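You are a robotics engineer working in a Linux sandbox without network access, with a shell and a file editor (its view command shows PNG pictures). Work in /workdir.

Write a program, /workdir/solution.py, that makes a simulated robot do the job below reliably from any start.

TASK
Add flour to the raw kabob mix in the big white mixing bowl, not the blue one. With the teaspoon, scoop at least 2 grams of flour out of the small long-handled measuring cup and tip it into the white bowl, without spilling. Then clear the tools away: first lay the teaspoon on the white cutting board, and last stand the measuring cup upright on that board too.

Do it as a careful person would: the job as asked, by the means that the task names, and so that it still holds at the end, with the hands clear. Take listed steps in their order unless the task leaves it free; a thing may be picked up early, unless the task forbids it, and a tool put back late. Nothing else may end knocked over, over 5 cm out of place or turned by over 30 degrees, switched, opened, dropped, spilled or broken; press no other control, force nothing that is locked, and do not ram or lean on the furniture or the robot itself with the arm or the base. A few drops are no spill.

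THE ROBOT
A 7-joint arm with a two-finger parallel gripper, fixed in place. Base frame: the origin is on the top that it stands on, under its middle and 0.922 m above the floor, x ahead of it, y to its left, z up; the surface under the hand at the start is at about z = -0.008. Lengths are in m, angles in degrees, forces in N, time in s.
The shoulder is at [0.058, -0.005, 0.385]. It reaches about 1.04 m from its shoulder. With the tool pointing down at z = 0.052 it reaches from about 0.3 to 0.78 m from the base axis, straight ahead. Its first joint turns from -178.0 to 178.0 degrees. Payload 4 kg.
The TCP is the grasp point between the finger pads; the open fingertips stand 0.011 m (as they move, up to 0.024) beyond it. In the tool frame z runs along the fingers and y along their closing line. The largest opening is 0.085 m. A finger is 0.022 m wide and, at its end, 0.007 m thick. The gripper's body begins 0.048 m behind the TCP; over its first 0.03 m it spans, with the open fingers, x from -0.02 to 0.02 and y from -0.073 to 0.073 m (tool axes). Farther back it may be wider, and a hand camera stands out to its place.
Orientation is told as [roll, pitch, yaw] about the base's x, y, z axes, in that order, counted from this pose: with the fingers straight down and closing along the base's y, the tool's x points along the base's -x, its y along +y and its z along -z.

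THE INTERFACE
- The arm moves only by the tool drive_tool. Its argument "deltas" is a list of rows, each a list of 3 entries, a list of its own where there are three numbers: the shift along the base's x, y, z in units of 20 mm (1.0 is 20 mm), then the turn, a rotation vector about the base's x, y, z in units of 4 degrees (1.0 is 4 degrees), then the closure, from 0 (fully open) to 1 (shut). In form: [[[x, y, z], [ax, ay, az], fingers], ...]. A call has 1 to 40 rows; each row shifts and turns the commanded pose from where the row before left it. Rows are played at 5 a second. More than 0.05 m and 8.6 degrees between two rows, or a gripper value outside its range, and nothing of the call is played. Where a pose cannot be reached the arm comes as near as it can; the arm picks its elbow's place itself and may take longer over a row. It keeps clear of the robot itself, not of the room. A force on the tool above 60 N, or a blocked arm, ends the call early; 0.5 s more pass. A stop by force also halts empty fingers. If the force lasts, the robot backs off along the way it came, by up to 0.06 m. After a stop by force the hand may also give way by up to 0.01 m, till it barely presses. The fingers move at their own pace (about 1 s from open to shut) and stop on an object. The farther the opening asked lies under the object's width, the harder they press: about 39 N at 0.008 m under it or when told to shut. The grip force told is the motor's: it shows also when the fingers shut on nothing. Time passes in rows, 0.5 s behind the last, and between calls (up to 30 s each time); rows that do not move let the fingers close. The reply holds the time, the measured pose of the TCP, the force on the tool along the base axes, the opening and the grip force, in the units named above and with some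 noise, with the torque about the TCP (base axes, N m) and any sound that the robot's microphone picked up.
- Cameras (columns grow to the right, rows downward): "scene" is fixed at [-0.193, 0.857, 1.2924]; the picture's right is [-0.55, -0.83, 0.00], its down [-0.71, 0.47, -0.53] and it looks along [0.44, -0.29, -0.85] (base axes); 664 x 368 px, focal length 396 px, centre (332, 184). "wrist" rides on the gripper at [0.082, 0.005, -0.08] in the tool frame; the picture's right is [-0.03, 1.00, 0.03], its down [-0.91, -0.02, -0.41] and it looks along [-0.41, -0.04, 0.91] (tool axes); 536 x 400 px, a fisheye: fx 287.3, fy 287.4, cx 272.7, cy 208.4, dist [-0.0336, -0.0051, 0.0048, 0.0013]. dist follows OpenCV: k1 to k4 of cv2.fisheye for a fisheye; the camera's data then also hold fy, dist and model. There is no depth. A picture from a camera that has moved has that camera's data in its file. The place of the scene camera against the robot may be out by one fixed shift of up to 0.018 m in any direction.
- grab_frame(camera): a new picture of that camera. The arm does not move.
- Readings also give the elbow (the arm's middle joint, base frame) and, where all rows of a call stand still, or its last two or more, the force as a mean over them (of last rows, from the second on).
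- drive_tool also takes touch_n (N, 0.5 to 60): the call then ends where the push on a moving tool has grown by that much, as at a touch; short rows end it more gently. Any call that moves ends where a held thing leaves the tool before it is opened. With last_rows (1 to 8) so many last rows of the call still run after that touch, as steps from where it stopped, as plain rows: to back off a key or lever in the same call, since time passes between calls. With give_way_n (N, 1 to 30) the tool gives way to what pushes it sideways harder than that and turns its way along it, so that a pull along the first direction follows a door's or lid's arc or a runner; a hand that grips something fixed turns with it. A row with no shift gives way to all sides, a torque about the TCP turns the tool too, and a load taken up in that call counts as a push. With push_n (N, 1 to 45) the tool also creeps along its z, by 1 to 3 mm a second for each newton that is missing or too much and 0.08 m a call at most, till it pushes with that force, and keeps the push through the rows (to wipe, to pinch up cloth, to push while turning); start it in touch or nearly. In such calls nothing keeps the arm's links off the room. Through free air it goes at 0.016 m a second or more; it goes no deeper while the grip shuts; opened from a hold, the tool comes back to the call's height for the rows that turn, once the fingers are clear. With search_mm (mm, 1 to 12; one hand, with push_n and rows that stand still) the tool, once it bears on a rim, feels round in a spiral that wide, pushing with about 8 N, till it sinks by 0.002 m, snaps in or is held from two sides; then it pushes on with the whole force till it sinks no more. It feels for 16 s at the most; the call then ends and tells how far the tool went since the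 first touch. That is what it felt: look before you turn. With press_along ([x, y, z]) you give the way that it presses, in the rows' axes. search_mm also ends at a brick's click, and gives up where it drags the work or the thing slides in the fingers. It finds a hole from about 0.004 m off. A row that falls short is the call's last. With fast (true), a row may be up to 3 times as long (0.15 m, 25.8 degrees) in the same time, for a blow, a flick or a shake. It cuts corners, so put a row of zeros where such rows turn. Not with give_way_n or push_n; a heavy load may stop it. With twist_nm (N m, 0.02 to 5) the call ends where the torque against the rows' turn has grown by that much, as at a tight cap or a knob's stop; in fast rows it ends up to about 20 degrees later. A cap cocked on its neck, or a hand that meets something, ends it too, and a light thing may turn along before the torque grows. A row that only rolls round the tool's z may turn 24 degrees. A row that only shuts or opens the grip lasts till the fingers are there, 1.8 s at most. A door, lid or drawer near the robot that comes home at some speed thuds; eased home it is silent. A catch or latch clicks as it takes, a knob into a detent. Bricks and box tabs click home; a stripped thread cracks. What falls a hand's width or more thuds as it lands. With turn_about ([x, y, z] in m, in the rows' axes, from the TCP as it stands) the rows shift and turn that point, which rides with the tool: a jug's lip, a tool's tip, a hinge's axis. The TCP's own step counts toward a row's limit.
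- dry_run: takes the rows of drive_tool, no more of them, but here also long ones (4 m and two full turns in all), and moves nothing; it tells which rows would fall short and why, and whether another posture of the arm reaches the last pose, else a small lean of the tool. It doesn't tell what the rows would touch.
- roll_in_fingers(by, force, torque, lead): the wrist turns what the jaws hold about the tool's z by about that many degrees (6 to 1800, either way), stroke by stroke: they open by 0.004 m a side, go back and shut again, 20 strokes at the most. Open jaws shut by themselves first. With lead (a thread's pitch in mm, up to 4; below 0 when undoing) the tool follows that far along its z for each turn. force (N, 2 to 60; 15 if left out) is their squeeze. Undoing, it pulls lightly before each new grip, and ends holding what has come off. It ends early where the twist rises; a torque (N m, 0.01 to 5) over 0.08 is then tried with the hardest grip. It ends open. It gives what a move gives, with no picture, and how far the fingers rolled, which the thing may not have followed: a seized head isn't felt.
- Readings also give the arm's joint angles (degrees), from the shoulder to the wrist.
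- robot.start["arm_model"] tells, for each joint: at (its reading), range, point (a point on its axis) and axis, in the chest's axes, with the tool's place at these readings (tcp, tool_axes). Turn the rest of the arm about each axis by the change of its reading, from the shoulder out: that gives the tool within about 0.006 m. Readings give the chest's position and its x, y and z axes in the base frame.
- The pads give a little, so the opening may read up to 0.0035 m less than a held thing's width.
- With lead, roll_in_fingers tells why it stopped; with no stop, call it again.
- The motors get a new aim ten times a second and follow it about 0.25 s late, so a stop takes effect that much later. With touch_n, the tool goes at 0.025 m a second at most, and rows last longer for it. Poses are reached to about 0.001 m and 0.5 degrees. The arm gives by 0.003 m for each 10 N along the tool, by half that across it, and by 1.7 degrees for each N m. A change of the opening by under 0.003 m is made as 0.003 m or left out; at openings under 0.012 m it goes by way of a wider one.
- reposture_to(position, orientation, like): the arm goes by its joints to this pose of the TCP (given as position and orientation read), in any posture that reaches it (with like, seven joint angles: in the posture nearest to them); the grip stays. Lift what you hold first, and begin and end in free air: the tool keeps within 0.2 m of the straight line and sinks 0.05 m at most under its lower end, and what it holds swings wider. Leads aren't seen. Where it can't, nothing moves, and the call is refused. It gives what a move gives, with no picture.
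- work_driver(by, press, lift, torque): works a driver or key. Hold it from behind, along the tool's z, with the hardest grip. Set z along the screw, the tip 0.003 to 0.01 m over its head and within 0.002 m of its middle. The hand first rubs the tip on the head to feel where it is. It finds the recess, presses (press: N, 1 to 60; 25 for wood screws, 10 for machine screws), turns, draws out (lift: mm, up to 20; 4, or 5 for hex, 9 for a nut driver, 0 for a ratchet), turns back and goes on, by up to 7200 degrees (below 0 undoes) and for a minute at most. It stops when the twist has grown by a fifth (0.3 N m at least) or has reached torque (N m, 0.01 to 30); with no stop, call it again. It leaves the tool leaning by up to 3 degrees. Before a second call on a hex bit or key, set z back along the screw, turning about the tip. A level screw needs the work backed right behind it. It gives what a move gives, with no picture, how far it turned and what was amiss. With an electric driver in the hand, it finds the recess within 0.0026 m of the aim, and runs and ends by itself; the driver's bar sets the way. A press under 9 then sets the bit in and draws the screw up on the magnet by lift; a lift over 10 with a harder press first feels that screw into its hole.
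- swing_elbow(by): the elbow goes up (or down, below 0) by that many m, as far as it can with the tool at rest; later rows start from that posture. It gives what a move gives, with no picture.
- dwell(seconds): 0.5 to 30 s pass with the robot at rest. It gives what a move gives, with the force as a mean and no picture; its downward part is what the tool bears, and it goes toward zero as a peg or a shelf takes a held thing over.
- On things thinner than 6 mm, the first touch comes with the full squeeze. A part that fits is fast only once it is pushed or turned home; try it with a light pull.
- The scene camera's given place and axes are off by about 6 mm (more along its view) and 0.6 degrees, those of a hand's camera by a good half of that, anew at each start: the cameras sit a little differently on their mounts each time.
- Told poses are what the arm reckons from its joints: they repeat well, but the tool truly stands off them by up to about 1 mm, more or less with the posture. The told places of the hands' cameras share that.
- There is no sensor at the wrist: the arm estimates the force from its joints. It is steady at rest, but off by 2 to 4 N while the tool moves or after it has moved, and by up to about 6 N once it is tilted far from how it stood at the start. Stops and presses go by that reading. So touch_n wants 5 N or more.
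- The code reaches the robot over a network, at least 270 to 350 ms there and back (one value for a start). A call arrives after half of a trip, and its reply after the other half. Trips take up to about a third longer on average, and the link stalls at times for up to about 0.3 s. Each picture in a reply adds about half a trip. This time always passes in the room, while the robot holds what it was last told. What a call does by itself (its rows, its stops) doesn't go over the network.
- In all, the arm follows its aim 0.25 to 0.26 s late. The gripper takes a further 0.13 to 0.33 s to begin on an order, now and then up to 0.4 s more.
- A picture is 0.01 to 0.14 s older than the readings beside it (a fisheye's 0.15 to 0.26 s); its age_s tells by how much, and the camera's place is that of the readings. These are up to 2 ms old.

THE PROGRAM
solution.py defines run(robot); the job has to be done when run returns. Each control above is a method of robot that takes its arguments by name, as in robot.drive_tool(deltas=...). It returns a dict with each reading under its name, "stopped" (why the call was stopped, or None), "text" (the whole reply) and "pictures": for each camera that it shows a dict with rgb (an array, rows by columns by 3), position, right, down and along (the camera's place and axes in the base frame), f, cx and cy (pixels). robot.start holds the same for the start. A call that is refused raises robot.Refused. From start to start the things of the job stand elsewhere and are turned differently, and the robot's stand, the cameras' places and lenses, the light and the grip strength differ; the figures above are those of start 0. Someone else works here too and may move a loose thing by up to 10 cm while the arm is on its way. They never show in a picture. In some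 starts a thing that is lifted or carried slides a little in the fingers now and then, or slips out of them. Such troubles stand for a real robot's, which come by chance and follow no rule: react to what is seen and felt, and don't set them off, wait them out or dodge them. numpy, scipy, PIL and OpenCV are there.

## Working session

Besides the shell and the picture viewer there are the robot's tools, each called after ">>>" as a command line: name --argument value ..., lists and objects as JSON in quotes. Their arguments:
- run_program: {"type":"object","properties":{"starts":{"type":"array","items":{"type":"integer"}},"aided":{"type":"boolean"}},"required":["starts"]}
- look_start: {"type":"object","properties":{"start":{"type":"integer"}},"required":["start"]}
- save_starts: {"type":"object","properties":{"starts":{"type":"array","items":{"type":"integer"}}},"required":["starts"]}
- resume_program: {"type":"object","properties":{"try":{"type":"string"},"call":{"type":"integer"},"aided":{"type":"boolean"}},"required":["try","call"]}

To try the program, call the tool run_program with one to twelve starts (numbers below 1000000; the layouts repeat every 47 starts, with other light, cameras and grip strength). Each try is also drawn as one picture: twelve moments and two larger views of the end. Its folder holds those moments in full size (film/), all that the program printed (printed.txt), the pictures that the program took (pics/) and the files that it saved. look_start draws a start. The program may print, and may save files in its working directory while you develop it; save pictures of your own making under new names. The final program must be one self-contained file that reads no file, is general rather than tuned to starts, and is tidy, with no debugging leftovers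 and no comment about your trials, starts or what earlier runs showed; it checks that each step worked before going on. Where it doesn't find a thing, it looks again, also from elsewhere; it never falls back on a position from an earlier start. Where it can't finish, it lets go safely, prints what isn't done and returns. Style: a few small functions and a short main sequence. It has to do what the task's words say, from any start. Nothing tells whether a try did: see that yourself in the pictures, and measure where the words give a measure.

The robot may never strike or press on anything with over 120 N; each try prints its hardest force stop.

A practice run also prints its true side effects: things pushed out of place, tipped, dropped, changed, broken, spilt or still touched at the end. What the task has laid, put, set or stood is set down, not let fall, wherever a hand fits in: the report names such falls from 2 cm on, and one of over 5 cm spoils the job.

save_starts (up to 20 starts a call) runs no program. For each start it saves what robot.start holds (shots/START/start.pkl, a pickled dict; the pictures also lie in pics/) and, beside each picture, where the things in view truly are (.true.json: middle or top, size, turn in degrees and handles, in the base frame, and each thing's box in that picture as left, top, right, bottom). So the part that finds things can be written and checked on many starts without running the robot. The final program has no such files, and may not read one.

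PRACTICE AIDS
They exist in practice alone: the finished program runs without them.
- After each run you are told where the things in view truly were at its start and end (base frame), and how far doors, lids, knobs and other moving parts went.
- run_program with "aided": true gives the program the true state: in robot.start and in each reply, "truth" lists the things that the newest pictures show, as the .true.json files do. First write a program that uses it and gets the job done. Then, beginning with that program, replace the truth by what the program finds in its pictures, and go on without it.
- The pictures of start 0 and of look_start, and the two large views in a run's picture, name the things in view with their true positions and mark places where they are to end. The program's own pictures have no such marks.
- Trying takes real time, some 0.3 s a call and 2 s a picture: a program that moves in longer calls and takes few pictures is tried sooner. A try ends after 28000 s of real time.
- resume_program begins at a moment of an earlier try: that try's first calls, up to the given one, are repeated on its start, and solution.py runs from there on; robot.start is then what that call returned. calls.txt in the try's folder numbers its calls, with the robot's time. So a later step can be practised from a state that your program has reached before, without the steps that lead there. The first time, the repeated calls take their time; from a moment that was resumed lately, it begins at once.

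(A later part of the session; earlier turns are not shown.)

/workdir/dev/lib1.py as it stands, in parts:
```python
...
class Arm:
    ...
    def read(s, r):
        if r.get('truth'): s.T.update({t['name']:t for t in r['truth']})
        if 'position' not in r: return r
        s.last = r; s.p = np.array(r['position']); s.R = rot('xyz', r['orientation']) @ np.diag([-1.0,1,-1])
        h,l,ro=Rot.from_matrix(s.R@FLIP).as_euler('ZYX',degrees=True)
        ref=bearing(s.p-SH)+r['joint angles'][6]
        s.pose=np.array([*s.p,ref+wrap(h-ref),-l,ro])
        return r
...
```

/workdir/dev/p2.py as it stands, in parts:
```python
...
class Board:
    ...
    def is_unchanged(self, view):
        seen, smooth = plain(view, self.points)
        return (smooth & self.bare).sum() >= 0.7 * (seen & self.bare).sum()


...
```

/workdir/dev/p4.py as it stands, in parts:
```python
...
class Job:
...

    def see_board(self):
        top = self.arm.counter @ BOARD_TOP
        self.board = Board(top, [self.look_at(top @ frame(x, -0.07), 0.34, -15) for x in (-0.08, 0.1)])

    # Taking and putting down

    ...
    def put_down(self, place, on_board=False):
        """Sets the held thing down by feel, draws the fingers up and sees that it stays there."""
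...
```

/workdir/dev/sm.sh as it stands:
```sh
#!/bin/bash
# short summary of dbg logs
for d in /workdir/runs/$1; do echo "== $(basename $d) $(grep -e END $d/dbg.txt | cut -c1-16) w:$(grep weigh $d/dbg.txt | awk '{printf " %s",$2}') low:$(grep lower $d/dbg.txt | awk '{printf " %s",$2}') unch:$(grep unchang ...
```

View /workdir/dev/m.png

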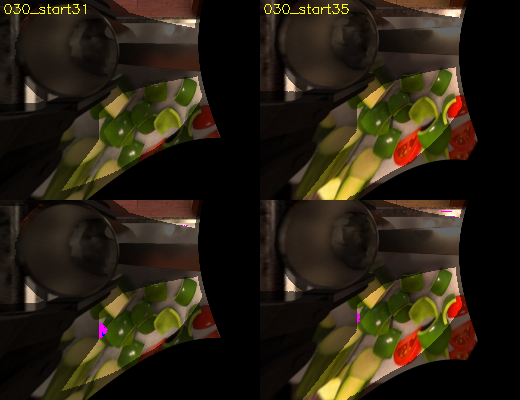

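```bash
cd /workdir/dev && python3 - <<'EOF'
s=open('p2.py').read()
a="""        return (smooth & self.bare).sum() >= 0.7 * (seen & self.bare).sum()
"""
b="""        return (seen & ~smooth & self.bare).sum() < 0.3 * max((seen & self.bare).sum(), 1000)
"""
assert a in s; open('p2.py','w').write(s.replace(a,b))
s=open('p4.py').read()
a="""    def see_board(self):
        top ="""
b="""    def see_board(self):
        \"\"\"Maps the bare part of the board. The cup is put back first, since it would hide the board.\"\"\"
        if self.held is self.cup:
            self.put_down(self.taken_from)
        top ="""
assert a in s; open('p4.py','w').write(s.replace(a,b))
EOF
cd ..; dev/sm.sh '030*' | cut -c1-220
```

```text
== 030_start16 END 401.9 3.8259 w: 2.66 1.17 low: 0.7 1.6 0.6 0.8 1.3 7.0 unch: 1.0 0.96 z: -0.0021 {}
   #13 attempt/add_flour/pour     REFUSED reposture_to it found no way there; nothing moved
   #14 attempt/add_flour/scoop     REFUSED reposture_to it found no way there; nothing moved
   #17 take_spoon/lift/insist     STOPPED drive_tool stopped in row 5: the held thing left the tool; the commanded pose is now the measured one [60.6, 61.0, 19.9, 93.5, 50.1, 9.6, -100.0]
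   #17 take_spoon/lift/insist Trouble: stopped in row 5: the held thing left the tool; the commanded pose is now the measured one
   #22 take_spoon/lift/insist     REFUSED reposture_to it found no way there; nothing moved
== 030_start168 END 621.2 5.6764 w: 3.36 2.32 low: 2.3 -0.5 0.1 -0.5 -1.9 -0.5 3.3 0.5 unch: 0.97 0.92 z: -0.0033 {}
   #1 survey/scan/look_at     REFUSED reposture_to it found no way there; nothing moved
   #1 survey/scan/look_at     REFUSED reposture_to it found no way there; nothing moved
   #9 move_cup/lift/insist     TEXT swing_elbow out of reach, approached as far as the arm can: row 1 [67.8, 40.8, 9.8, 129.2, -31.9, 12.3, 10.4]
   #9 move_cup/lift/insist     TEXT swing_elbow out of reach, approached as far as the arm can: row 1 [70.0, 41.5, 14.8, 127.7, -40.9, 15.0, -3.3]
   #9 move_cup/lift/insist     TEXT swing_elbow out of reach, approached as far as the arm can: row 1 [68.2, 41.9, 14.5, 125.3, -35.8, 16.8, -30.4]
   #9 move_cup/lift/insist     TEXT swing_elbow out of reach, approached as far as the arm can: row 1 [64.4, 42.1, 11.3, 123.2, -27.3, 17.0, -61.1]
   #9 move_cup/lift/insist     TEXT swing_elbow out of reach, approached as far as the arm can: row 1 [57.6, 42.3, 3.7, 120.8, -8.1, 17.1, -102.3]
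   #12 take_spoon/lift/insist     TEXT swing_elbow out of reach, approached as far as the arm can: row 1 [49.0, 46.5, -11.9, 116.7, 20.4, 3.5, 8.7]
   #12 take_spoon/lift/insist     TEXT swing_elbow out of reach, approached as far as the arm can: row 1 [51.2, 47.3, -3.9, 110.5, -38.5, 18.2, 97.0]
   #14 take_spoon/reach_for/insist     check teaspoon False [0.06] (array([0.301, 0.001]), 0.991) 4
   #14 take_spoon/reach_for/insist Trouble: the teaspoon is not where it was
   #19 take_spoon/lift/insist     STOPPED drive_tool stopped in row 5: the held thing left the tool; the commanded pose is now the measured one [82.3, 58.2, 5.9, 96.6, 41.4, 41.8, -139.4]
   #19 take_spoon/lift/insist Trouble: stopped in row 5: the held thing left the tool; the commanded pose is now the measured one
   #27 add_flour/scoop/insist     TEXT swing_elbow out of reach, approached as far as the arm can: row 1 [30.4, 37.7, -12.4, 125.4, -60.1, 20.7, -47.8]
   #27 add_flour/scoop/insist     TEXT swing_elbow out of reach, approached as far as the arm can: row 1 [30.4, 43.7, -12.4, 125.5, -73.1, 17.8, -32.7]
   #27 add_flour/scoop/insist     TEXT swing_elbow out of reach, approached as far as the arm can: row 1 [35.8, 45.1, -4.7, 125.7, -82.6, 22.4, -23.3]
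   #27 add_flour/scoop/insist     TEXT swing_elbow out of reach, approached as far as the arm can: row 1 [61.4, 45.3, 13.6, 120.3, -61.0, 21.8, -59.1]
   #27 add_flour/scoop/insist     TEXT swing_elbow out of reach, approached as far as the arm can: row 1 [69.2, 46.7, 17.7, 116.4, -43.3, 23.3, -81.7]
   #27 add_flour/scoop/insist     TEXT swing_elbow out of reach, approached as far as the arm can: row 1 [75.6, 48.8, 17.7, 109.3, -17.0, 29.3, -113.4]
   #27 add_flour/scoop/insist     TEXT swing_elbow out of reach, approached as far as the arm can: row 1 [80.5, 52.2, 18.9, 102.8, -7.4, 37.7, -126.6]
   #27 add_flour/scoop/insist     TEXT swing_elbow out of reach, approached as far as the arm can: row 1 [83.6, 56.8, 18.0, 94.6, 0.8, 48.3, -137.6]
   #27 add_flour/scoop/insist     TEXT swing_elbow out of reach, approached as far as the arm can: row 1 [83.9, 62.0, 13.7, 85.1, 9.4, 60.7, -146.8]
   #27 add_flour/scoop/insist     TEXT swing_elbow out of reach, approached as far as the arm can: row 1 [86.0, 65.3, 14.7, 79.3, 9.9, 68.2, -147.9]
   #27 add_flour/scoop/insist     TEXT swing_elbow out of reach, approached as far as the arm can: row 1 [86.5, 58.6, 15.6, 80.5, 10.4, 73.3, -146.0]
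   #27 add_flour/scoop/insist     TEXT swing_elbow out of reach, approached as far as the arm can: row 1 [86.1, 52.7, 16.6, 86.1, 12.1, 72.8, -143.7]
   #27 add_flour/scoop/insist     TEXT swing_elbow out of reach, approached as far as the arm can: row 1 [75.8, 46.8, 4.1, 99.5, 25.3, 65.4, -151.5]
   #28 attempt/add_flour/pour     TEXT swing_elbow out of reach, approached as far as the arm can: row 1 [73.8, 37.1, 14.4, 136.0, 47.1, 36.0, -160.2]
   #28 attempt/add_flour/pour     TEXT swing_elbow out of reach, approached as far as the arm can: row 1 [32.7, 34.0, -12.1, 133.4, 44.1, 45.0, -65.6]
   #28 attempt/add_flour/pour     TEXT swing_elbow out of reach, approached as far as the arm can: row 1 [45.9, 36.4, 1.3, 132.4, 41.3, 45.3, -42.0]
   #28 attempt/add_flour/pour     TEXT swing_elbow out of reach, approached as far as the arm can: row 1 [55.9, 27.0, 14.5, 138.5, 30.8, 30.9, -84.2]
   #28 attempt/add_flour/pour     TEXT swing_elbow out of reach, approached as far as the arm can: row 1 [68.0, 29.4, 17.3, 139.8, 41.1, 29.3, -128.0]
   #29 attempt/add_flour/pour     TEXT swing_elbow out of reach, approached as far as the arm can: row 1 [76.1, 37.3, 17.5, 136.4, 45.5, 34.4, -157.9]
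   #31 add_flour/scoop/insist     TEXT swing_elbow out of reach, approached as far as the arm can: row 1 [30.4, 44.2, -10.9, 125.3, -66.4, 20.7, -24.2]
   #31 add_flour/scoop/insist     TEXT swing_elbow out of reach, approached as far as the arm can: row 1 [28.7, 46.7, -13.1, 125.1, -68.9, 18.3, -20.6]
   #31 add_flour/scoop/insist     TEXT swing_elbow out of reach, approached as far as the arm can: row 1 [39.5, 46.1, -1.1, 125.5, -78.3, 23.5, -14.2]
   #31 add_flour/scoop/insist     TEXT swing_elbow out of reach, approached as far as the arm can: row 1 [70.1, 45.4, 16.3, 124.3, -66.4, 14.3, -43.9]
   #31 add_flour/scoop/insist     TEXT swing_elbow out of reach, approached as far as the arm can: row 1 [77.7, 46.4, 15.6, 118.9, -13.6, 15.8, -102.2]
   #31 add_flour/scoop/insist     TEXT swing_elbow out of reach, approached as far as the arm can: row 1 [85.8, 49.5, 19.2, 113.4, -0.6, 24.3, -119.2]
   #31 add_flour/scoop/insist     TEXT swing_elbow out of reach, approached as far as the arm can: row 1 [91.2, 53.9, 20.2, 106.4, 7.0, 34.9, -129.6]
   #31 add_flour/scoop/insist     TEXT swing_elbow out of reach, approached as far as the arm can: row 1 [93.1, 58.7, 17.5, 98.2, 14.2, 47.2, -138.3]
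   #31 add_flour/scoop/insist     TEXT swing_elbow out of reach, approached as far as the arm can: row 1 [90.7, 60.4, 9.8, 93.5, 23.4, 56.1, -147.8]
   #31 add_flour/scoop/insist     TEXT swing_elbow out of reach, approached as far as the arm can: row 1 [85.8, 43.9, 12.7, 109.2, 26.9, 55.0, -144.1]
   #31 add_flour/scoop/insist     TEXT swing_elbow out of reach, approached as far as the arm can: row 1 [83.3, 41.1, 15.9, 119.1, 30.3, 47.1, -145.1]
   #31 add_flour/scoop/insist     TEXT swing_elbow out of reach, approached as far as the arm can: row 1 [68.9, 37.9, 3.1, 128.0, 45.1, 45.9, -159.1]
   #32 attempt/add_flour/pour     TEXT swing_elbow out of reach, approached as far as the arm can: row 1 [40.0, 34.6, -3.5, 132.9, 40.4, 42.5, -61.4]
   #32 attempt/add_flour/pour     TEXT swing_elbow out of reach, approached as far as the arm can: row 1 [68.3, 30.0, 18.5, 139.0, 39.5, 29.6, -125.3]
   #33 attempt/add_flour/pour     TEXT swing_elbow out of reach, approached as far as the arm can: row 1 [74.7, 37.3, 16.4, 135.8, 45.9, 35.4, -157.5]
   #33 attempt/add_flour/pour     TEXT swing_elbow out of reach, approached as far as the arm can: row 1 [73.4, 38.2, 16.5, 127.9, 53.6, 34.9, -147.8]
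   #33 attempt/add_flour/pour     TEXT swing_elbow out of reach, approached as far as the arm can: row 1 [71.9, 39.7, 15.0, 119.6, 59.3, 32.9, -137.4]
   #33 attempt/add_flour/pour     TEXT swing_elbow out of reach, approached as far as the arm can: row 1 [68.9, 56.2, -6.3, 80.0, 54.9, 19.1, -65.4]
   #33 attempt/add_flour/pour     TEXT swing_elbow out of reach, approached as far as the arm can: row 1 [70.7, 60.5, -10.1, 73.2, 41.9, 17.4, -40.5]
   #33 attempt/add_flour/pour     TEXT swing_elbow out of reach, approached as far as the arm can: row 1 [72.4, 65.7, -16.2, 65.1, 31.7, 20.0, -17.0]
   #34 attempt/lay_spoon/put_down     TEXT swing_elbow out of reach, approached as far as the arm can: row 1 [75.0, 68.8, -17.1, 59.5, 20.9, 22.3, 0.0]
   #34 attempt/lay_spoon/put_down     TEXT swing_elbow out of reach, approached as far as the arm can: row 1 [78.7, 73.7, -8.4, 57.6, 3.0, 17.8, 12.8]
== 030_start19 END 324.9 4.3918 w: 2.8 1.59 low: 0.5 0.3 -0.6 0.8 0.7 0.3 unch: 0.99 0.94 z: -0.0017 {}
   #17 attempt/add_flour/pour     REFUSED reposture_to it found no way there; nothing moved
== 030_start27 END 493.2 3.9392 w: 3.94 low: 1.0 0.7 -0.1 0.7 0.6 -0.2 8.7 unch: 0.99 0.99 z: -0.0047 {}
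   #1 survey/scan/look_at     REFUSED reposture_to it found no way there; nothing moved
   #1 survey/scan/look_at     REFUSED reposture_to it found no way there; nothing moved
   #9 move_cup/lift/insist     TEXT swing_elbow out of reach, approached as far as the arm can: row 1 [70.8, 42.0, 16.7, 127.2, -43.0, 16.2, 37.8]
   #9 move_cup/lift/insist     TEXT swing_elbow out of reach, approached as far as the arm can: row 1 [70.2, 43.0, 19.6, 124.1, -43.3, 19.6, 14.1]
   #9 move_cup/lift/insist     TEXT swing_elbow out of reach, approached as far as the arm can: row 1 [68.7, 44.0, 21.2, 120.8, -41.3, 22.5, -12.0]
   #9 move_cup/lift/insist     TEXT swing_elbow out of reach, approached as far as the arm can: row 1 [64.5, 43.7, 16.6, 119.6, -33.4, 21.2, -29.0]
   #9 move_cup/lift/insist     TEXT swing_elbow out of reach, approached as far as the arm can: row 1 [63.6, 44.9, 15.1, 119.8, -33.9, 19.4, -28.6]
   #10 make_room/move_cup/put_down     TEXT swing_elbow out of reach, approached as far as the arm can: row 1 [64.5, 43.5, 16.5, 119.8, -33.1, 21.1, -29.4]
   #10 make_room/move_cup/put_down     TEXT swing_elbow out of reach, approached as far as the arm can: row 1 [58.3, 39.8, 7.8, 119.3, -13.8, 21.6, -47.7]
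   #12 take_spoon/lift/insist     TEXT swing_elbow out of reach, approached as far as the arm can: row 1 [47.1, 46.8, -13.6, 116.3, 27.2, 4.5, 3.1]
   #12 take_spoon/lift/insist     TEXT swing_elbow out of reach, approached as far as the arm can: row 1 [42.8, 48.7, -15.4, 110.3, -10.4, 14.6, 72.5]
   #12 take_spoon/lift/insist     TEXT swing_elbow out of reach, approached as far as the arm can: row 1 [42.8, 51.3, -15.0, 101.2, -9.1, 29.3, 100.1]
   #12 take_spoon/lift/insist     TEXT swing_elbow out of reach, approached as far as the arm can: row 1 [47.1, 51.7, -9.4, 97.9, -14.6, 35.1, 115.4]
   #13 add_flour/turn_spoon/put_down     TEXT swing_elbow out of reach, approached as far as the arm can: row 1 [40.5, 34.0, -13.1, 115.8, -14.4, 35.7, 116.6]
   #17 add_flour/scoop/insist     TEXT swing_elbow out of reach, approached as far as the arm can: row 1 [27.4, 44.3, -13.6, 122.7, -55.8, 21.4, -37.4]
   #17 add_flour/scoop/insist     TEXT swing_elbow out of reach, approached as far as the arm can: row 1 [34.7, 45.2, -3.5, 123.0, -68.4, 26.3, -25.3]
   #17 add_flour/scoop/insist     TEXT swing_elbow out of reach, approached as far as the arm can: row 1 [66.4, 45.6, 14.5, 118.0, -41.7, 21.0, -70.6]
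   #17 add_flour/scoop/insist     TEXT swing_elbow out of reach, approached as far as the arm can: row 1 [73.1, 47.1, 13.1, 112.9, -9.9, 24.2, -108.7]
   #17 add_flour/scoop/insist     TEXT swing_elbow out of reach, approached as far as the arm can: row 1 [76.7, 50.0, 10.7, 106.9, 6.5, 32.5, -128.6]
   #17 add_flour/scoop/insist     TEXT swing_elbow out of reach, approached as far as the arm can: row 1 [84.6, 54.6, 15.4, 100.4, 7.9, 41.8, -134.4]
   #17 add_flour/scoop/insist     TEXT swing_elbow out of reach, approached as far as the arm can: row 1 [84.8, 59.4, 9.6, 92.2, 18.1, 53.9, -146.2]
   #17 add_flour/scoop/insist     TEXT swing_elbow out of reach, approached as far as the arm can: row 1 [86.6, 50.1, 12.6, 92.0, 18.4, 67.6, -143.3]
   #17 add_flour/scoop/insist     TEXT swing_elbow out of reach, approached as far as the arm can: row 1 [82.2, 46.3, 13.5, 102.1, 20.0, 60.9, -144.6]
   #17 add_flour/scoop/insist     TEXT swing_elbow out of reach, approached as far as the arm can: row 1 [78.7, 43.6, 16.2, 110.9, 20.7, 54.8, -145.1]
   #17 add_flour/scoop/insist     TEXT swing_elbow out of reach, approached as far as the arm can: row 1 [66.1, 40.1, 5.8, 119.5, 30.7, 51.8, -155.5]
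   #18 attempt/add_flour/pour     TEXT swing_elbow out of reach, approached as far as the arm can: row 1 [30.5, 31.2, -14.0, 130.0, 29.1, 45.6, -89.2]
   #18 attempt/add_flour/pour     TEXT swing_elbow out of reach, approached as far as the arm can: row 1 [32.0, 34.9, -9.6, 127.2, 26.9, 49.4, -64.0]
   #18 attempt/add_flour/pour     TEXT swing_elbow out of reach, approached as far as the arm can: row 1 [31.4, 38.8, -13.5, 124.5, 31.6, 57.1, -48.8]
   #18 attempt/add_flour/pour     TEXT swing_elbow out of reach, approached as far as the arm can: row 1 [40.9, 41.4, -6.2, 124.2, 33.6, 58.8, -29.9]
   #18 attempt/add_flour/pour     TEXT swing_elbow out of reach, approached as far as the arm can: row 1 [53.1, 28.6, 12.0, 131.9, 16.4, 39.2, -87.1]
   #18 attempt/add_flour/pour     TEXT swing_elbow out of reach, approached as far as the arm can: row 1 [58.7, 31.4, 8.1, 129.8, 27.0, 41.3, -129.9]
   #19 attempt/add_flour/pour     TEXT swing_elbow out of reach, approached as far as the arm can: row 1 [69.3, 39.3, 14.9, 124.7, 27.3, 45.9, -151.0]
   #19 attempt/add_flour/pour     TEXT swing_elbow out of reach, approached as far as the arm can: row 1 [73.7, 42.5, 14.0, 117.6, 39.8, 41.8, -142.0]
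   #19 attempt/add_flour/pour     TEXT swing_elbow out of reach, approached as far as the arm can: row 1 [76.6, 45.7, 12.4, 111.2, 53.2, 35.7, -133.6]
   #19 attempt/add_flour/pour     STOPPED drive_tool stopped in row 5: the held thing left the tool; the commanded pose is now the measured one [77.4, 50.8, 7.4, 99.3, 73.3, 21.2, -114.5]
   #19 attempt/add_flour/pour     TEXT drive_tool heard: thud [77.4, 50.8, 7.4, 99.3, 73.3, 21.2, -114.5]
   #19 attempt/add_flour/pour Trouble: stopped in row 5: the held thing left the tool; the commanded pose is now the measured one
   #23 take_spoon/reach_for/insist     TEXT swing_elbow out of reach, approached as far as the arm can: row 1 [76.6, 58.5, 14.0, 97.7, 34.4, 10.4, -82.1]
   #23 take_spoon/reach_for/insist     TEXT swing_elbow out of reach, approached as far as the arm can: row 1 [71.4, 60.2, 5.8, 96.8, 61.9, 14.0, -106.7]
   #24 take_spoon/lift/insist     TEXT swing_elbow out of reach, approached as far as the arm can: row 1 [68.3, 56.2, -5.9, 87.2, 46.7, 20.7, -67.1]
   #24 take_spoon/lift/insist     TEXT swing_elbow out of reach, approached as far as the arm can: row 1 [76.0, 61.1, -0.2, 72.2, 8.1, 23.2, -14.1]
   #25 attempt/lay_spoon/put_down     TEXT swing_elbow out of reach, approached as far as the arm can: row 1 [81.8, 72.0, -0.6, 44.2, -8.2, 40.7, 19.9]
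   #30 move_cup/lift/insist     TEXT swing_elbow out of reach, approached as far as the arm can: row 1 [53.3, 49.8, -13.5, 99.0, 18.7, 33.5, -48.3]
   #30 move_cup/lift/insist     TEXT swing_elbow out of reach, approached as far as the arm can: row 1 [55.3, 52.6, -16.2, 91.9, 20.8, 38.5, -24.1]
   #30 move_cup/lift/insist     TEXT swing_elbow out of reach, approached as far as the arm can: row 1 [58.3, 55.4, -17.3, 84.3, 20.7, 43.4, 2.8]
   #30 move_cup/lift/insist     TEXT swing_elbow out of reach, approached as far as the arm can: row 1 [68.5, 57.1, -5.3, 76.2, 6.0, 47.0, 39.1]
   #30 move_cup/lift/insist     TEXT swing_elbow out of reach, approached as far as the arm can: row 1 [73.8, 65.0, -8.9, 56.9, 9.4, 58.7, 88.9]
   #30 move_cup/lift/insist     TEXT swing_elbow out of reach, approached as far as the arm can: row 1 [75.7, 70.4, -15.0, 44.7, 15.4, 66.3, 112.7]
   #31 stand_cup/move_cup/put_down     TEXT swing_elbow out of reach, approached as far as the arm can: row 1 [81.3, 73.4, -4.1, 35.7, 4.3, 71.0, 133.0]
== 030_start31 END 398.7 3.7883 w: 1.78 1.04 0.98 low: 0.3 0.5 0.5 0.8 -0.2 unch: 0.99 0.49 z: -0.0014 {}
   #34 stand_cup/move_cup/put_down Trouble: the board is not as it was
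   #36 get_ready/see_board/look_at Trouble: the hand has no room
   #36 get_ready/see_board/look_at Trouble: the hand has no room
   #36 get_ready/see_board/look_at Trouble: the hand has no room
   #36 get_ready/see_board/look_at Trouble: the hand has no room
   #36 get_ready/see_board/look_at Trouble: the hand has no room
   #36 get_ready/see_board/look_at Trouble: the hand has no room
   #36 get_ready/see_board/look_at Trouble: the hand has no room
   #36 get_ready/see_board/look_at Trouble: the hand has no room
   #36 get_ready/see_board/look_at Trouble: the hand has no room
   #37 attempt/withdraw/put_down Not done: standing the cup on the board
== 030_start32 END 268.7 5.7055 w: 2.48 3.23 low: 1.2 0.5 0.5 unch: 0.99 0.94 z: -0.0034 {}
   #13 attempt/add_flour/pour     REFUSED reposture_to it found no way there; nothing moved
== 030_start33 END 621.1 5.3368 w: 2.81 2.53 low: -0.4 -0.4 7.7 -1.4 -0.4 0.9 -0.3 4.2 -1.4 -0.3 3.9 20.9 unch: 1.0 1.0 z: -0.0033 {}
   #9 take_spoon/lift/insist     STOPPED drive_tool stopped in row 8: the held thing left the tool; the commanded pose is now the measured one [58.1, 54.2, 7.4, 101.6, 14.3, -7.7, -22.6]
   #9 take_spoon/lift/insist Trouble: stopped in row 8: the held thing left the tool; the commanded pose is now the measured one
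   #16 add_flour/scoop/insist     STOPPED drive_tool stopped in row 25: the held thing left the tool; the commanded pose is now the measured one [45.6, 74.4, 8.7, 41.3, -26.9, 53.2, -82.8]
   #16 add_flour/scoop/insist Trouble: stopped in row 25: the held thing left the tool; the commanded pose is now the measured one
   #20 take_spoon/reach_for/insist Trouble: the hand met something
   #22 take_spoon/lift/insist     REFUSED reposture_to it found no way there; nothing moved
   #26 take_spoon/lift/insist     REFUSED reposture_to it found no way there; nothing moved
   #27 attempt/add_flour/scoop     REFUSED reposture_to it found no way there; nothing moved
   #30 take_spoon/lift/insist     REFUSED reposture_to it found no way there; nothing moved
   #35 attempt/add_flour/scoop     REFUSED reposture_to it found no way there; nothing moved
== 030_start34 END 316.9 4.5479 w: 2.36 2.18 low: 1.2 -0.2 0.4 0.4 unch: 0.98 0.99 z: -0.0023 {}
   #9 take_spoon/lift/insist     check teaspoon False [0.07] (array([ 0.315, -0.085]), 0.989) -9
   #9 take_spoon/lift/insist Trouble: the teaspoon is not where it was
== 030_start35 END 267.1 4.8918 w: 2.59 2.3 low: 0.6 2.4 0.9 unch: 1.0 0.81 z: -0.0059 {}
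== 030_start74 END 505.0 4.4730 w: 3.12 1.35 low: -1.0 2.9 0.1 2.9 -0.1 -0.4 unch: 0.99 0.99 z: -0.0071 {}
   #1 survey/scan/look_at     REFUSED reposture_to it found no way there; nothing moved
   #1 survey/scan/look_at     REFUSED reposture_to it found no way there; nothing moved
   #12 take_spoon/lift/insist     TEXT swing_elbow out of reach, approached as far as the arm can: row 1 [49.8, 46.5, -10.9, 116.8, 7.2, 2.9, 21.4]
   #12 take_spoon/lift/insist     TEXT swing_elbow out of reach, approached as far as the arm can: row 1 [47.1, 47.9, -10.4, 110.5, -24.2, 15.3, 83.4]
   #12 take_spoon/lift/insist     TEXT swing_elbow out of reach, approached as far as the arm can: row 1 [53.6, 49.7, 0.0, 102.2, -31.4, 31.9, 117.4]
   #17 add_flour/scoop/insist     TEXT swing_elbow out of reach, approached as far as the arm can: row 1 [60.8, 45.7, 5.5, 116.5, -24.3, 19.8, -88.0]
   #17 add_flour/scoop/insist     TEXT swing_elbow out of reach, approached as far as the arm can: row 1 [70.9, 47.4, 9.0, 111.3, -4.6, 26.1, -114.6]
   #17 add_flour/scoop/insist     TEXT swing_elbow out of reach, approached as far as the arm can: row 1 [79.8, 50.6, 14.5, 106.1, -0.5, 33.9, -123.1]
   #17 add_flour/scoop/insist     TEXT swing_elbow out of reach, approached as far as the arm can: row 1 [82.6, 54.6, 11.2, 99.0, 11.2, 44.0, -138.1]
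   #17 add_flour/scoop/insist     TEXT swing_elbow out of reach, approached as far as the arm can: row 1 [87.9, 60.0, 14.0, 91.2, 12.0, 54.6, -141.7]
   #17 add_flour/scoop/insist     TEXT swing_elbow out of reach, approached as far as the arm can: row 1 [83.9, 62.4, 3.6, 85.5, 23.0, 64.4, -152.1]
   #18 attempt/add_flour/pour     TEXT swing_elbow out of reach, approached as far as the arm can: row 1 [73.8, 37.1, 15.7, 134.9, 44.1, 35.9, -155.4]
   #18 attempt/add_flour/pour     TEXT swing_elbow out of reach, approached as far as the arm can: row 1 [35.0, 38.9, -14.4, 130.4, 47.4, 53.4, -50.4]
   #18 attempt/add_flour/pour     TEXT swing_elbow out of reach, approached as far as the arm can: row 1 [46.1, 41.7, -6.5, 132.2, 51.8, 53.0, -36.3]
   #18 attempt/add_flour/pour     TEXT swing_elbow out of reach, approached as far as the arm can: row 1 [69.1, 30.0, 20.0, 138.0, 35.1, 29.8, -120.3]
   #19 attempt/add_flour/pour     TEXT swing_elbow out of reach, approached as far as the arm can: row 1 [79.6, 38.1, 23.7, 135.1, 38.4, 32.5, -148.8]
   #19 attempt/add_flour/pour     REFUSED reposture_to it found no way there; nothing moved
   #21 add_flour/scoop/insist     TEXT swing_elbow out of reach, approached as far as the arm can: row 1 [61.5, 45.7, 7.3, 116.9, -28.7, 20.1, -81.3]
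   #21 add_flour/scoop/insist     TEXT swing_elbow out of reach, approached as far as the arm can: row 1 [73.5, 47.4, 13.2, 112.1, -11.9, 26.0, -105.5]
   #21 add_flour/scoop/insist     TEXT swing_elbow out of reach, approached as far as the arm can: row 1 [78.6, 50.1, 12.8, 106.8, 2.2, 33.0, -123.8]
   #21 add_flour/scoop/insist     TEXT swing_elbow out of reach, approached as far as the arm can: row 1 [81.4, 54.2, 9.8, 99.7, 12.8, 43.5, -137.7]
   #21 add_flour/scoop/insist     TEXT swing_elbow out of reach, approached as far as the arm can: row 1 [87.3, 59.6, 12.9, 92.0, 13.6, 53.9, -141.7]
   #21 add_flour/scoop/insist     TEXT swing_elbow out of reach, approached as far as the arm can: row 1 [89.9, 62.5, 13.9, 86.9, 13.9, 61.1, -143.0]
   #21 add_flour/scoop/insist     TEXT swing_elbow out of reach, approached as far as the arm can: row 1 [90.4, 55.6, 14.7, 87.9, 14.2, 66.6, -140.7]
   #21 add_flour/scoop/insist     TEXT swing_elbow out of reach, approached as far as the arm can: row 1 [89.6, 49.8, 15.9, 92.7, 15.5, 66.7, -138.9]
   #21 add_flour/scoop/insist     TEXT swing_elbow out of reach, approached as far as the arm can: row 1 [86.7, 45.7, 16.9, 104.2, 19.3, 58.1, -139.0]
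   #21 add_flour/scoop/insist     TEXT swing_elbow out of reach, approached as far as the arm can: row 1 [75.7, 41.5, 6.5, 114.6, 31.7, 53.3, -148.4]
   #22 attempt/add_flour/pour     TEXT swing_elbow out of reach, approached as far as the arm can: row 1 [72.6, 36.6, 14.1, 135.0, 44.6, 36.6, -154.8]
   #22 attempt/add_flour/pour     TEXT swing_elbow out of reach, approached as far as the arm can: row 1 [44.1, 37.8, -2.1, 130.7, 41.7, 48.4, -42.0]
   #22 attempt/add_flour/pour     TEXT swing_elbow out of reach, approached as far as the arm can: row 1 [58.6, 29.1, 5.5, 137.9, 44.3, 34.5, -130.4]
   #23 attempt/add_flour/pour     TEXT swing_elbow out of reach, approached as far as the arm can: row 1 [72.4, 36.7, 13.6, 135.1, 45.1, 36.7, -155.5]
   #23 attempt/add_flour/pour     TEXT swing_elbow out of reach, approached as far as the arm can: row 1 [71.5, 39.0, 13.2, 128.3, 54.9, 35.1, -148.9]
   #23 attempt/add_flour/pour     TEXT swing_elbow out of reach, approached as far as the arm can: row 1 [71.1, 41.6, 12.6, 120.9, 62.0, 32.4, -140.5]
   #23 attempt/add_flour/pour     TEXT swing_elbow out of reach, approached as far as the arm can: row 1 [70.1, 56.8, -4.5, 83.2, 59.9, 16.5, -69.6]
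   #23 attempt/add_flour/pour     TEXT swing_elbow out of reach, approached as far as the arm can: row 1 [69.8, 61.0, -11.9, 75.3, 49.9, 17.2, -45.1]
   #23 attempt/add_flour/pour     TEXT swing_elbow out of reach, approached as far as the arm can: row 1 [74.6, 64.9, -10.9, 65.7, 19.0, 19.3, -5.0]
   #24 attempt/lay_spoon/put_down     TEXT swing_elbow out of reach, approached as far as the arm can: row 1 [77.6, 67.7, -10.5, 59.3, 6.7, 23.1, 13.0]
   #29 move_cup/lift/insist     TEXT swing_elbow out of reach, approached as far as the arm can: row 1 [64.2, 52.3, -5.0, 90.0, 6.4, 37.9, 80.2]
   #29 move_cup/lift/insist     TEXT swing_elbow out of reach, approached as far as the arm can: row 1 [74.7, 61.4, -3.0, 65.6, 3.2, 53.1, 111.9]
```

```bash
cd /workdir/dev && cat sm.sh; cat p1.py p2.py p3.py p4.py | awk 'length>120{print NR": "length": "$0}'
```

```text
#!/bin/bash
# short summary of dbg logs
for d in /workdir/runs/$1; do echo "== $(basename $d) $(grep -e END $d/dbg.txt | cut -c1-16) w:$(grep weigh $d/dbg.txt | awk '{printf " %s",$2}') low:$(grep lower $d/dbg.txt | awk '{printf " %s",$2}') unch:$(grep unchanged $d/dbg.txt | awk '{printf " %s",$2}') z:$(grep calib $d/dbg.txt | sed 's/.*\]//')"; awk '/^#/{h=$1" "$2} /Trouble|Not done|STOPPED|REFUSED|TEXT|!!!|Error|False|File/{print "  ",h,substr($0,1,170)}' $d/dbg.txt; done
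3: 122: Frames are 4 x 4 arrays, or whole arrays of them where many ways are weighed at once. Lengths are in m, angles in degrees.
76: 122: HEAD = both_sides([[23.8, -3.5, 12], [27, -7.5, 11.5], [32, -11.4, 11], [38, -13.7, 11], [45, -14.4, 11], [53, -13.4, 11],
108: 124:         bent = angle * np.polyval([*lens["dist"][::-1], 1], angle ** 2) if lens.get("model") == "fisheye" else np.tan(angle)
109: 122:         return np.float32(local[..., :2] / off * bent * [lens["f"], lens.get("fy", lens["f"])] + [lens["cx"], lens["cy"]])
161: 133:         votes = (sum(float(share) * field[j:j + rows, i:i + columns] for share, field in zip(unit(2 * (slope + heading)), fields[z]))
181: 121:     """Shifts, turns and scales an outline (seven spreads, in its own axes) onto edges. Returns score, frame and size."""
233: 122:     """How the hand's camera sits on its mount, and the counter's height, from the counter's grain at a grid of points."""
256: 121:         return np.concatenate([(land(*a, guess) - land(*b, guess)).ravel() for a, b in pairs] + [guess[:6] / 100] * 2000)
299: 125:     """Grams of flour in the pale heap that one picture of the spoon's bowl (0.5 mm a pixel) shows and the other does not."""
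360: 121:         """The height at which the hand, and the load in it when it is shut, pass over all that stands on the counter."""
375: 125:         """Radius, swing and height of the wrist (or the fingers) from the shoulder, and the hand's twist, pitch and roll."""
377: 136:         angles = wrap(bearing(hands[..., 0]) - bearing(place)), -np.degrees(np.arcsin(hands[..., 2, 0])), bearing(hands[..., 2, 2:0:-1])
398: 122:         """By how many degrees each way (a row of hand frames) brings the wrist too near straight or twists it too far."""
441: 133:             rows = [[(move / 0.02).tolist(), (swivel / 4).tolist(), 1 - self.opening / OPEN] for move, swivel in zip(*strides(part))]
455: 130:         ways = frame(inward * x * share, inward * y * share, max(self.counter[2, 3] + self.cruise - hand[2, 3], 0) * share) @ hand
592: 125:         """Finds the board, learns the counter's height and the camera's mount, and looks for the things beside the board."""
597: 129:             board = find_board([scene, self.snap()] if swing else [scene], (frame(), (-1.2, 1.2), (-1.2, 1.2)), range(0, 180, 2))
613: 121:         """Likely frames on the counter and, for a thing that has left its place, on bare board, within that distance."""
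620: 121:             frames = search(views, thing.shape, (self.board.top, (-0.2, 0.2), (-0.16, 0.12)), thing.headings, thing.blur)
641: 125:         """Looks from three sides of the thing's last place, then all over. If it has not moved, it counts as hard to see."""
656: 121:             shape, spread, least = [np.concatenate(CUP[side::2]) for side in (0, 1)], [0.004, 0.004, 0, 3, 0, 0, 0], 0.22
674: 123:         """Whether the spoon is seen about where the fingers are thought to hold it. If so, the hold is made more exact."""
676: 131:         score, at, _ = fit([view], [np.concatenate(HEAD)], self.spoon.at, self.spoon.size, [0.007, 0.001, 0.0007, 1, 1.2, 2, 0], 1)
714: 123:         """Takes the load to the hand frame in a low arc that stays over the counter or, if none is free, up and across."""
720: 122:         free = (arm.room(ways).min(1) > 0) & (clearance(load, arm.obstacles).min((1, 2)) > 0.01) & (arm.strain(ways) < 10)
797: 141:         ways = frame(*self.cup.at[:3, 3] + 0.06 * UP, bearing(self.spoon.at[:, 0]) + share * turn, pitch + share * (78 - pitch)) @ self.tip()
803: 135:         return (abs(off[:3, 3]) < [0.012, 0.005, 0.005]).all() and abs(off[:3, :3] - np.eye(3)).max() < 0.25 and self.arm.gap > ON_EDGE
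842: 123:         """Draws the spoon through the flour and lifts it out level. Returns False if the spoon sits too badly for that."""
848: 135:                 @ frame(x * self.cup.size / 1000, 0, z / 1000, 0, pitch) @ frame(z=-0.003, roll=-side * roll * steep) @ frame(z=0.003))
849: 127:         cost = roll * 0.0015 + swing * 0.0002 + sum(np.maximum(50 - abs(turn - furrow), 0) * 0.0004 for furrow in self.furrows)
864: 122:         turn, roll, swing, short = choices(range(-140, 141, 20), range(-60, 61, 30), range(-80, 81, 40), (0, 0.03, -0.03))
868: 128:                 @ frame(-short, 0, height, turn + swing * share, share * (83 - roll ** 2 / 225) - 5, roll * share) @ self.tip())
871: 139:         cost = abs(roll) * 0.0002 + abs(swing) * 0.0001 + abs(short) * 0.3 + abs(arm.polar(pour[:, :1])[3] - arm.polar(raised)[3]) * 0.0001
```

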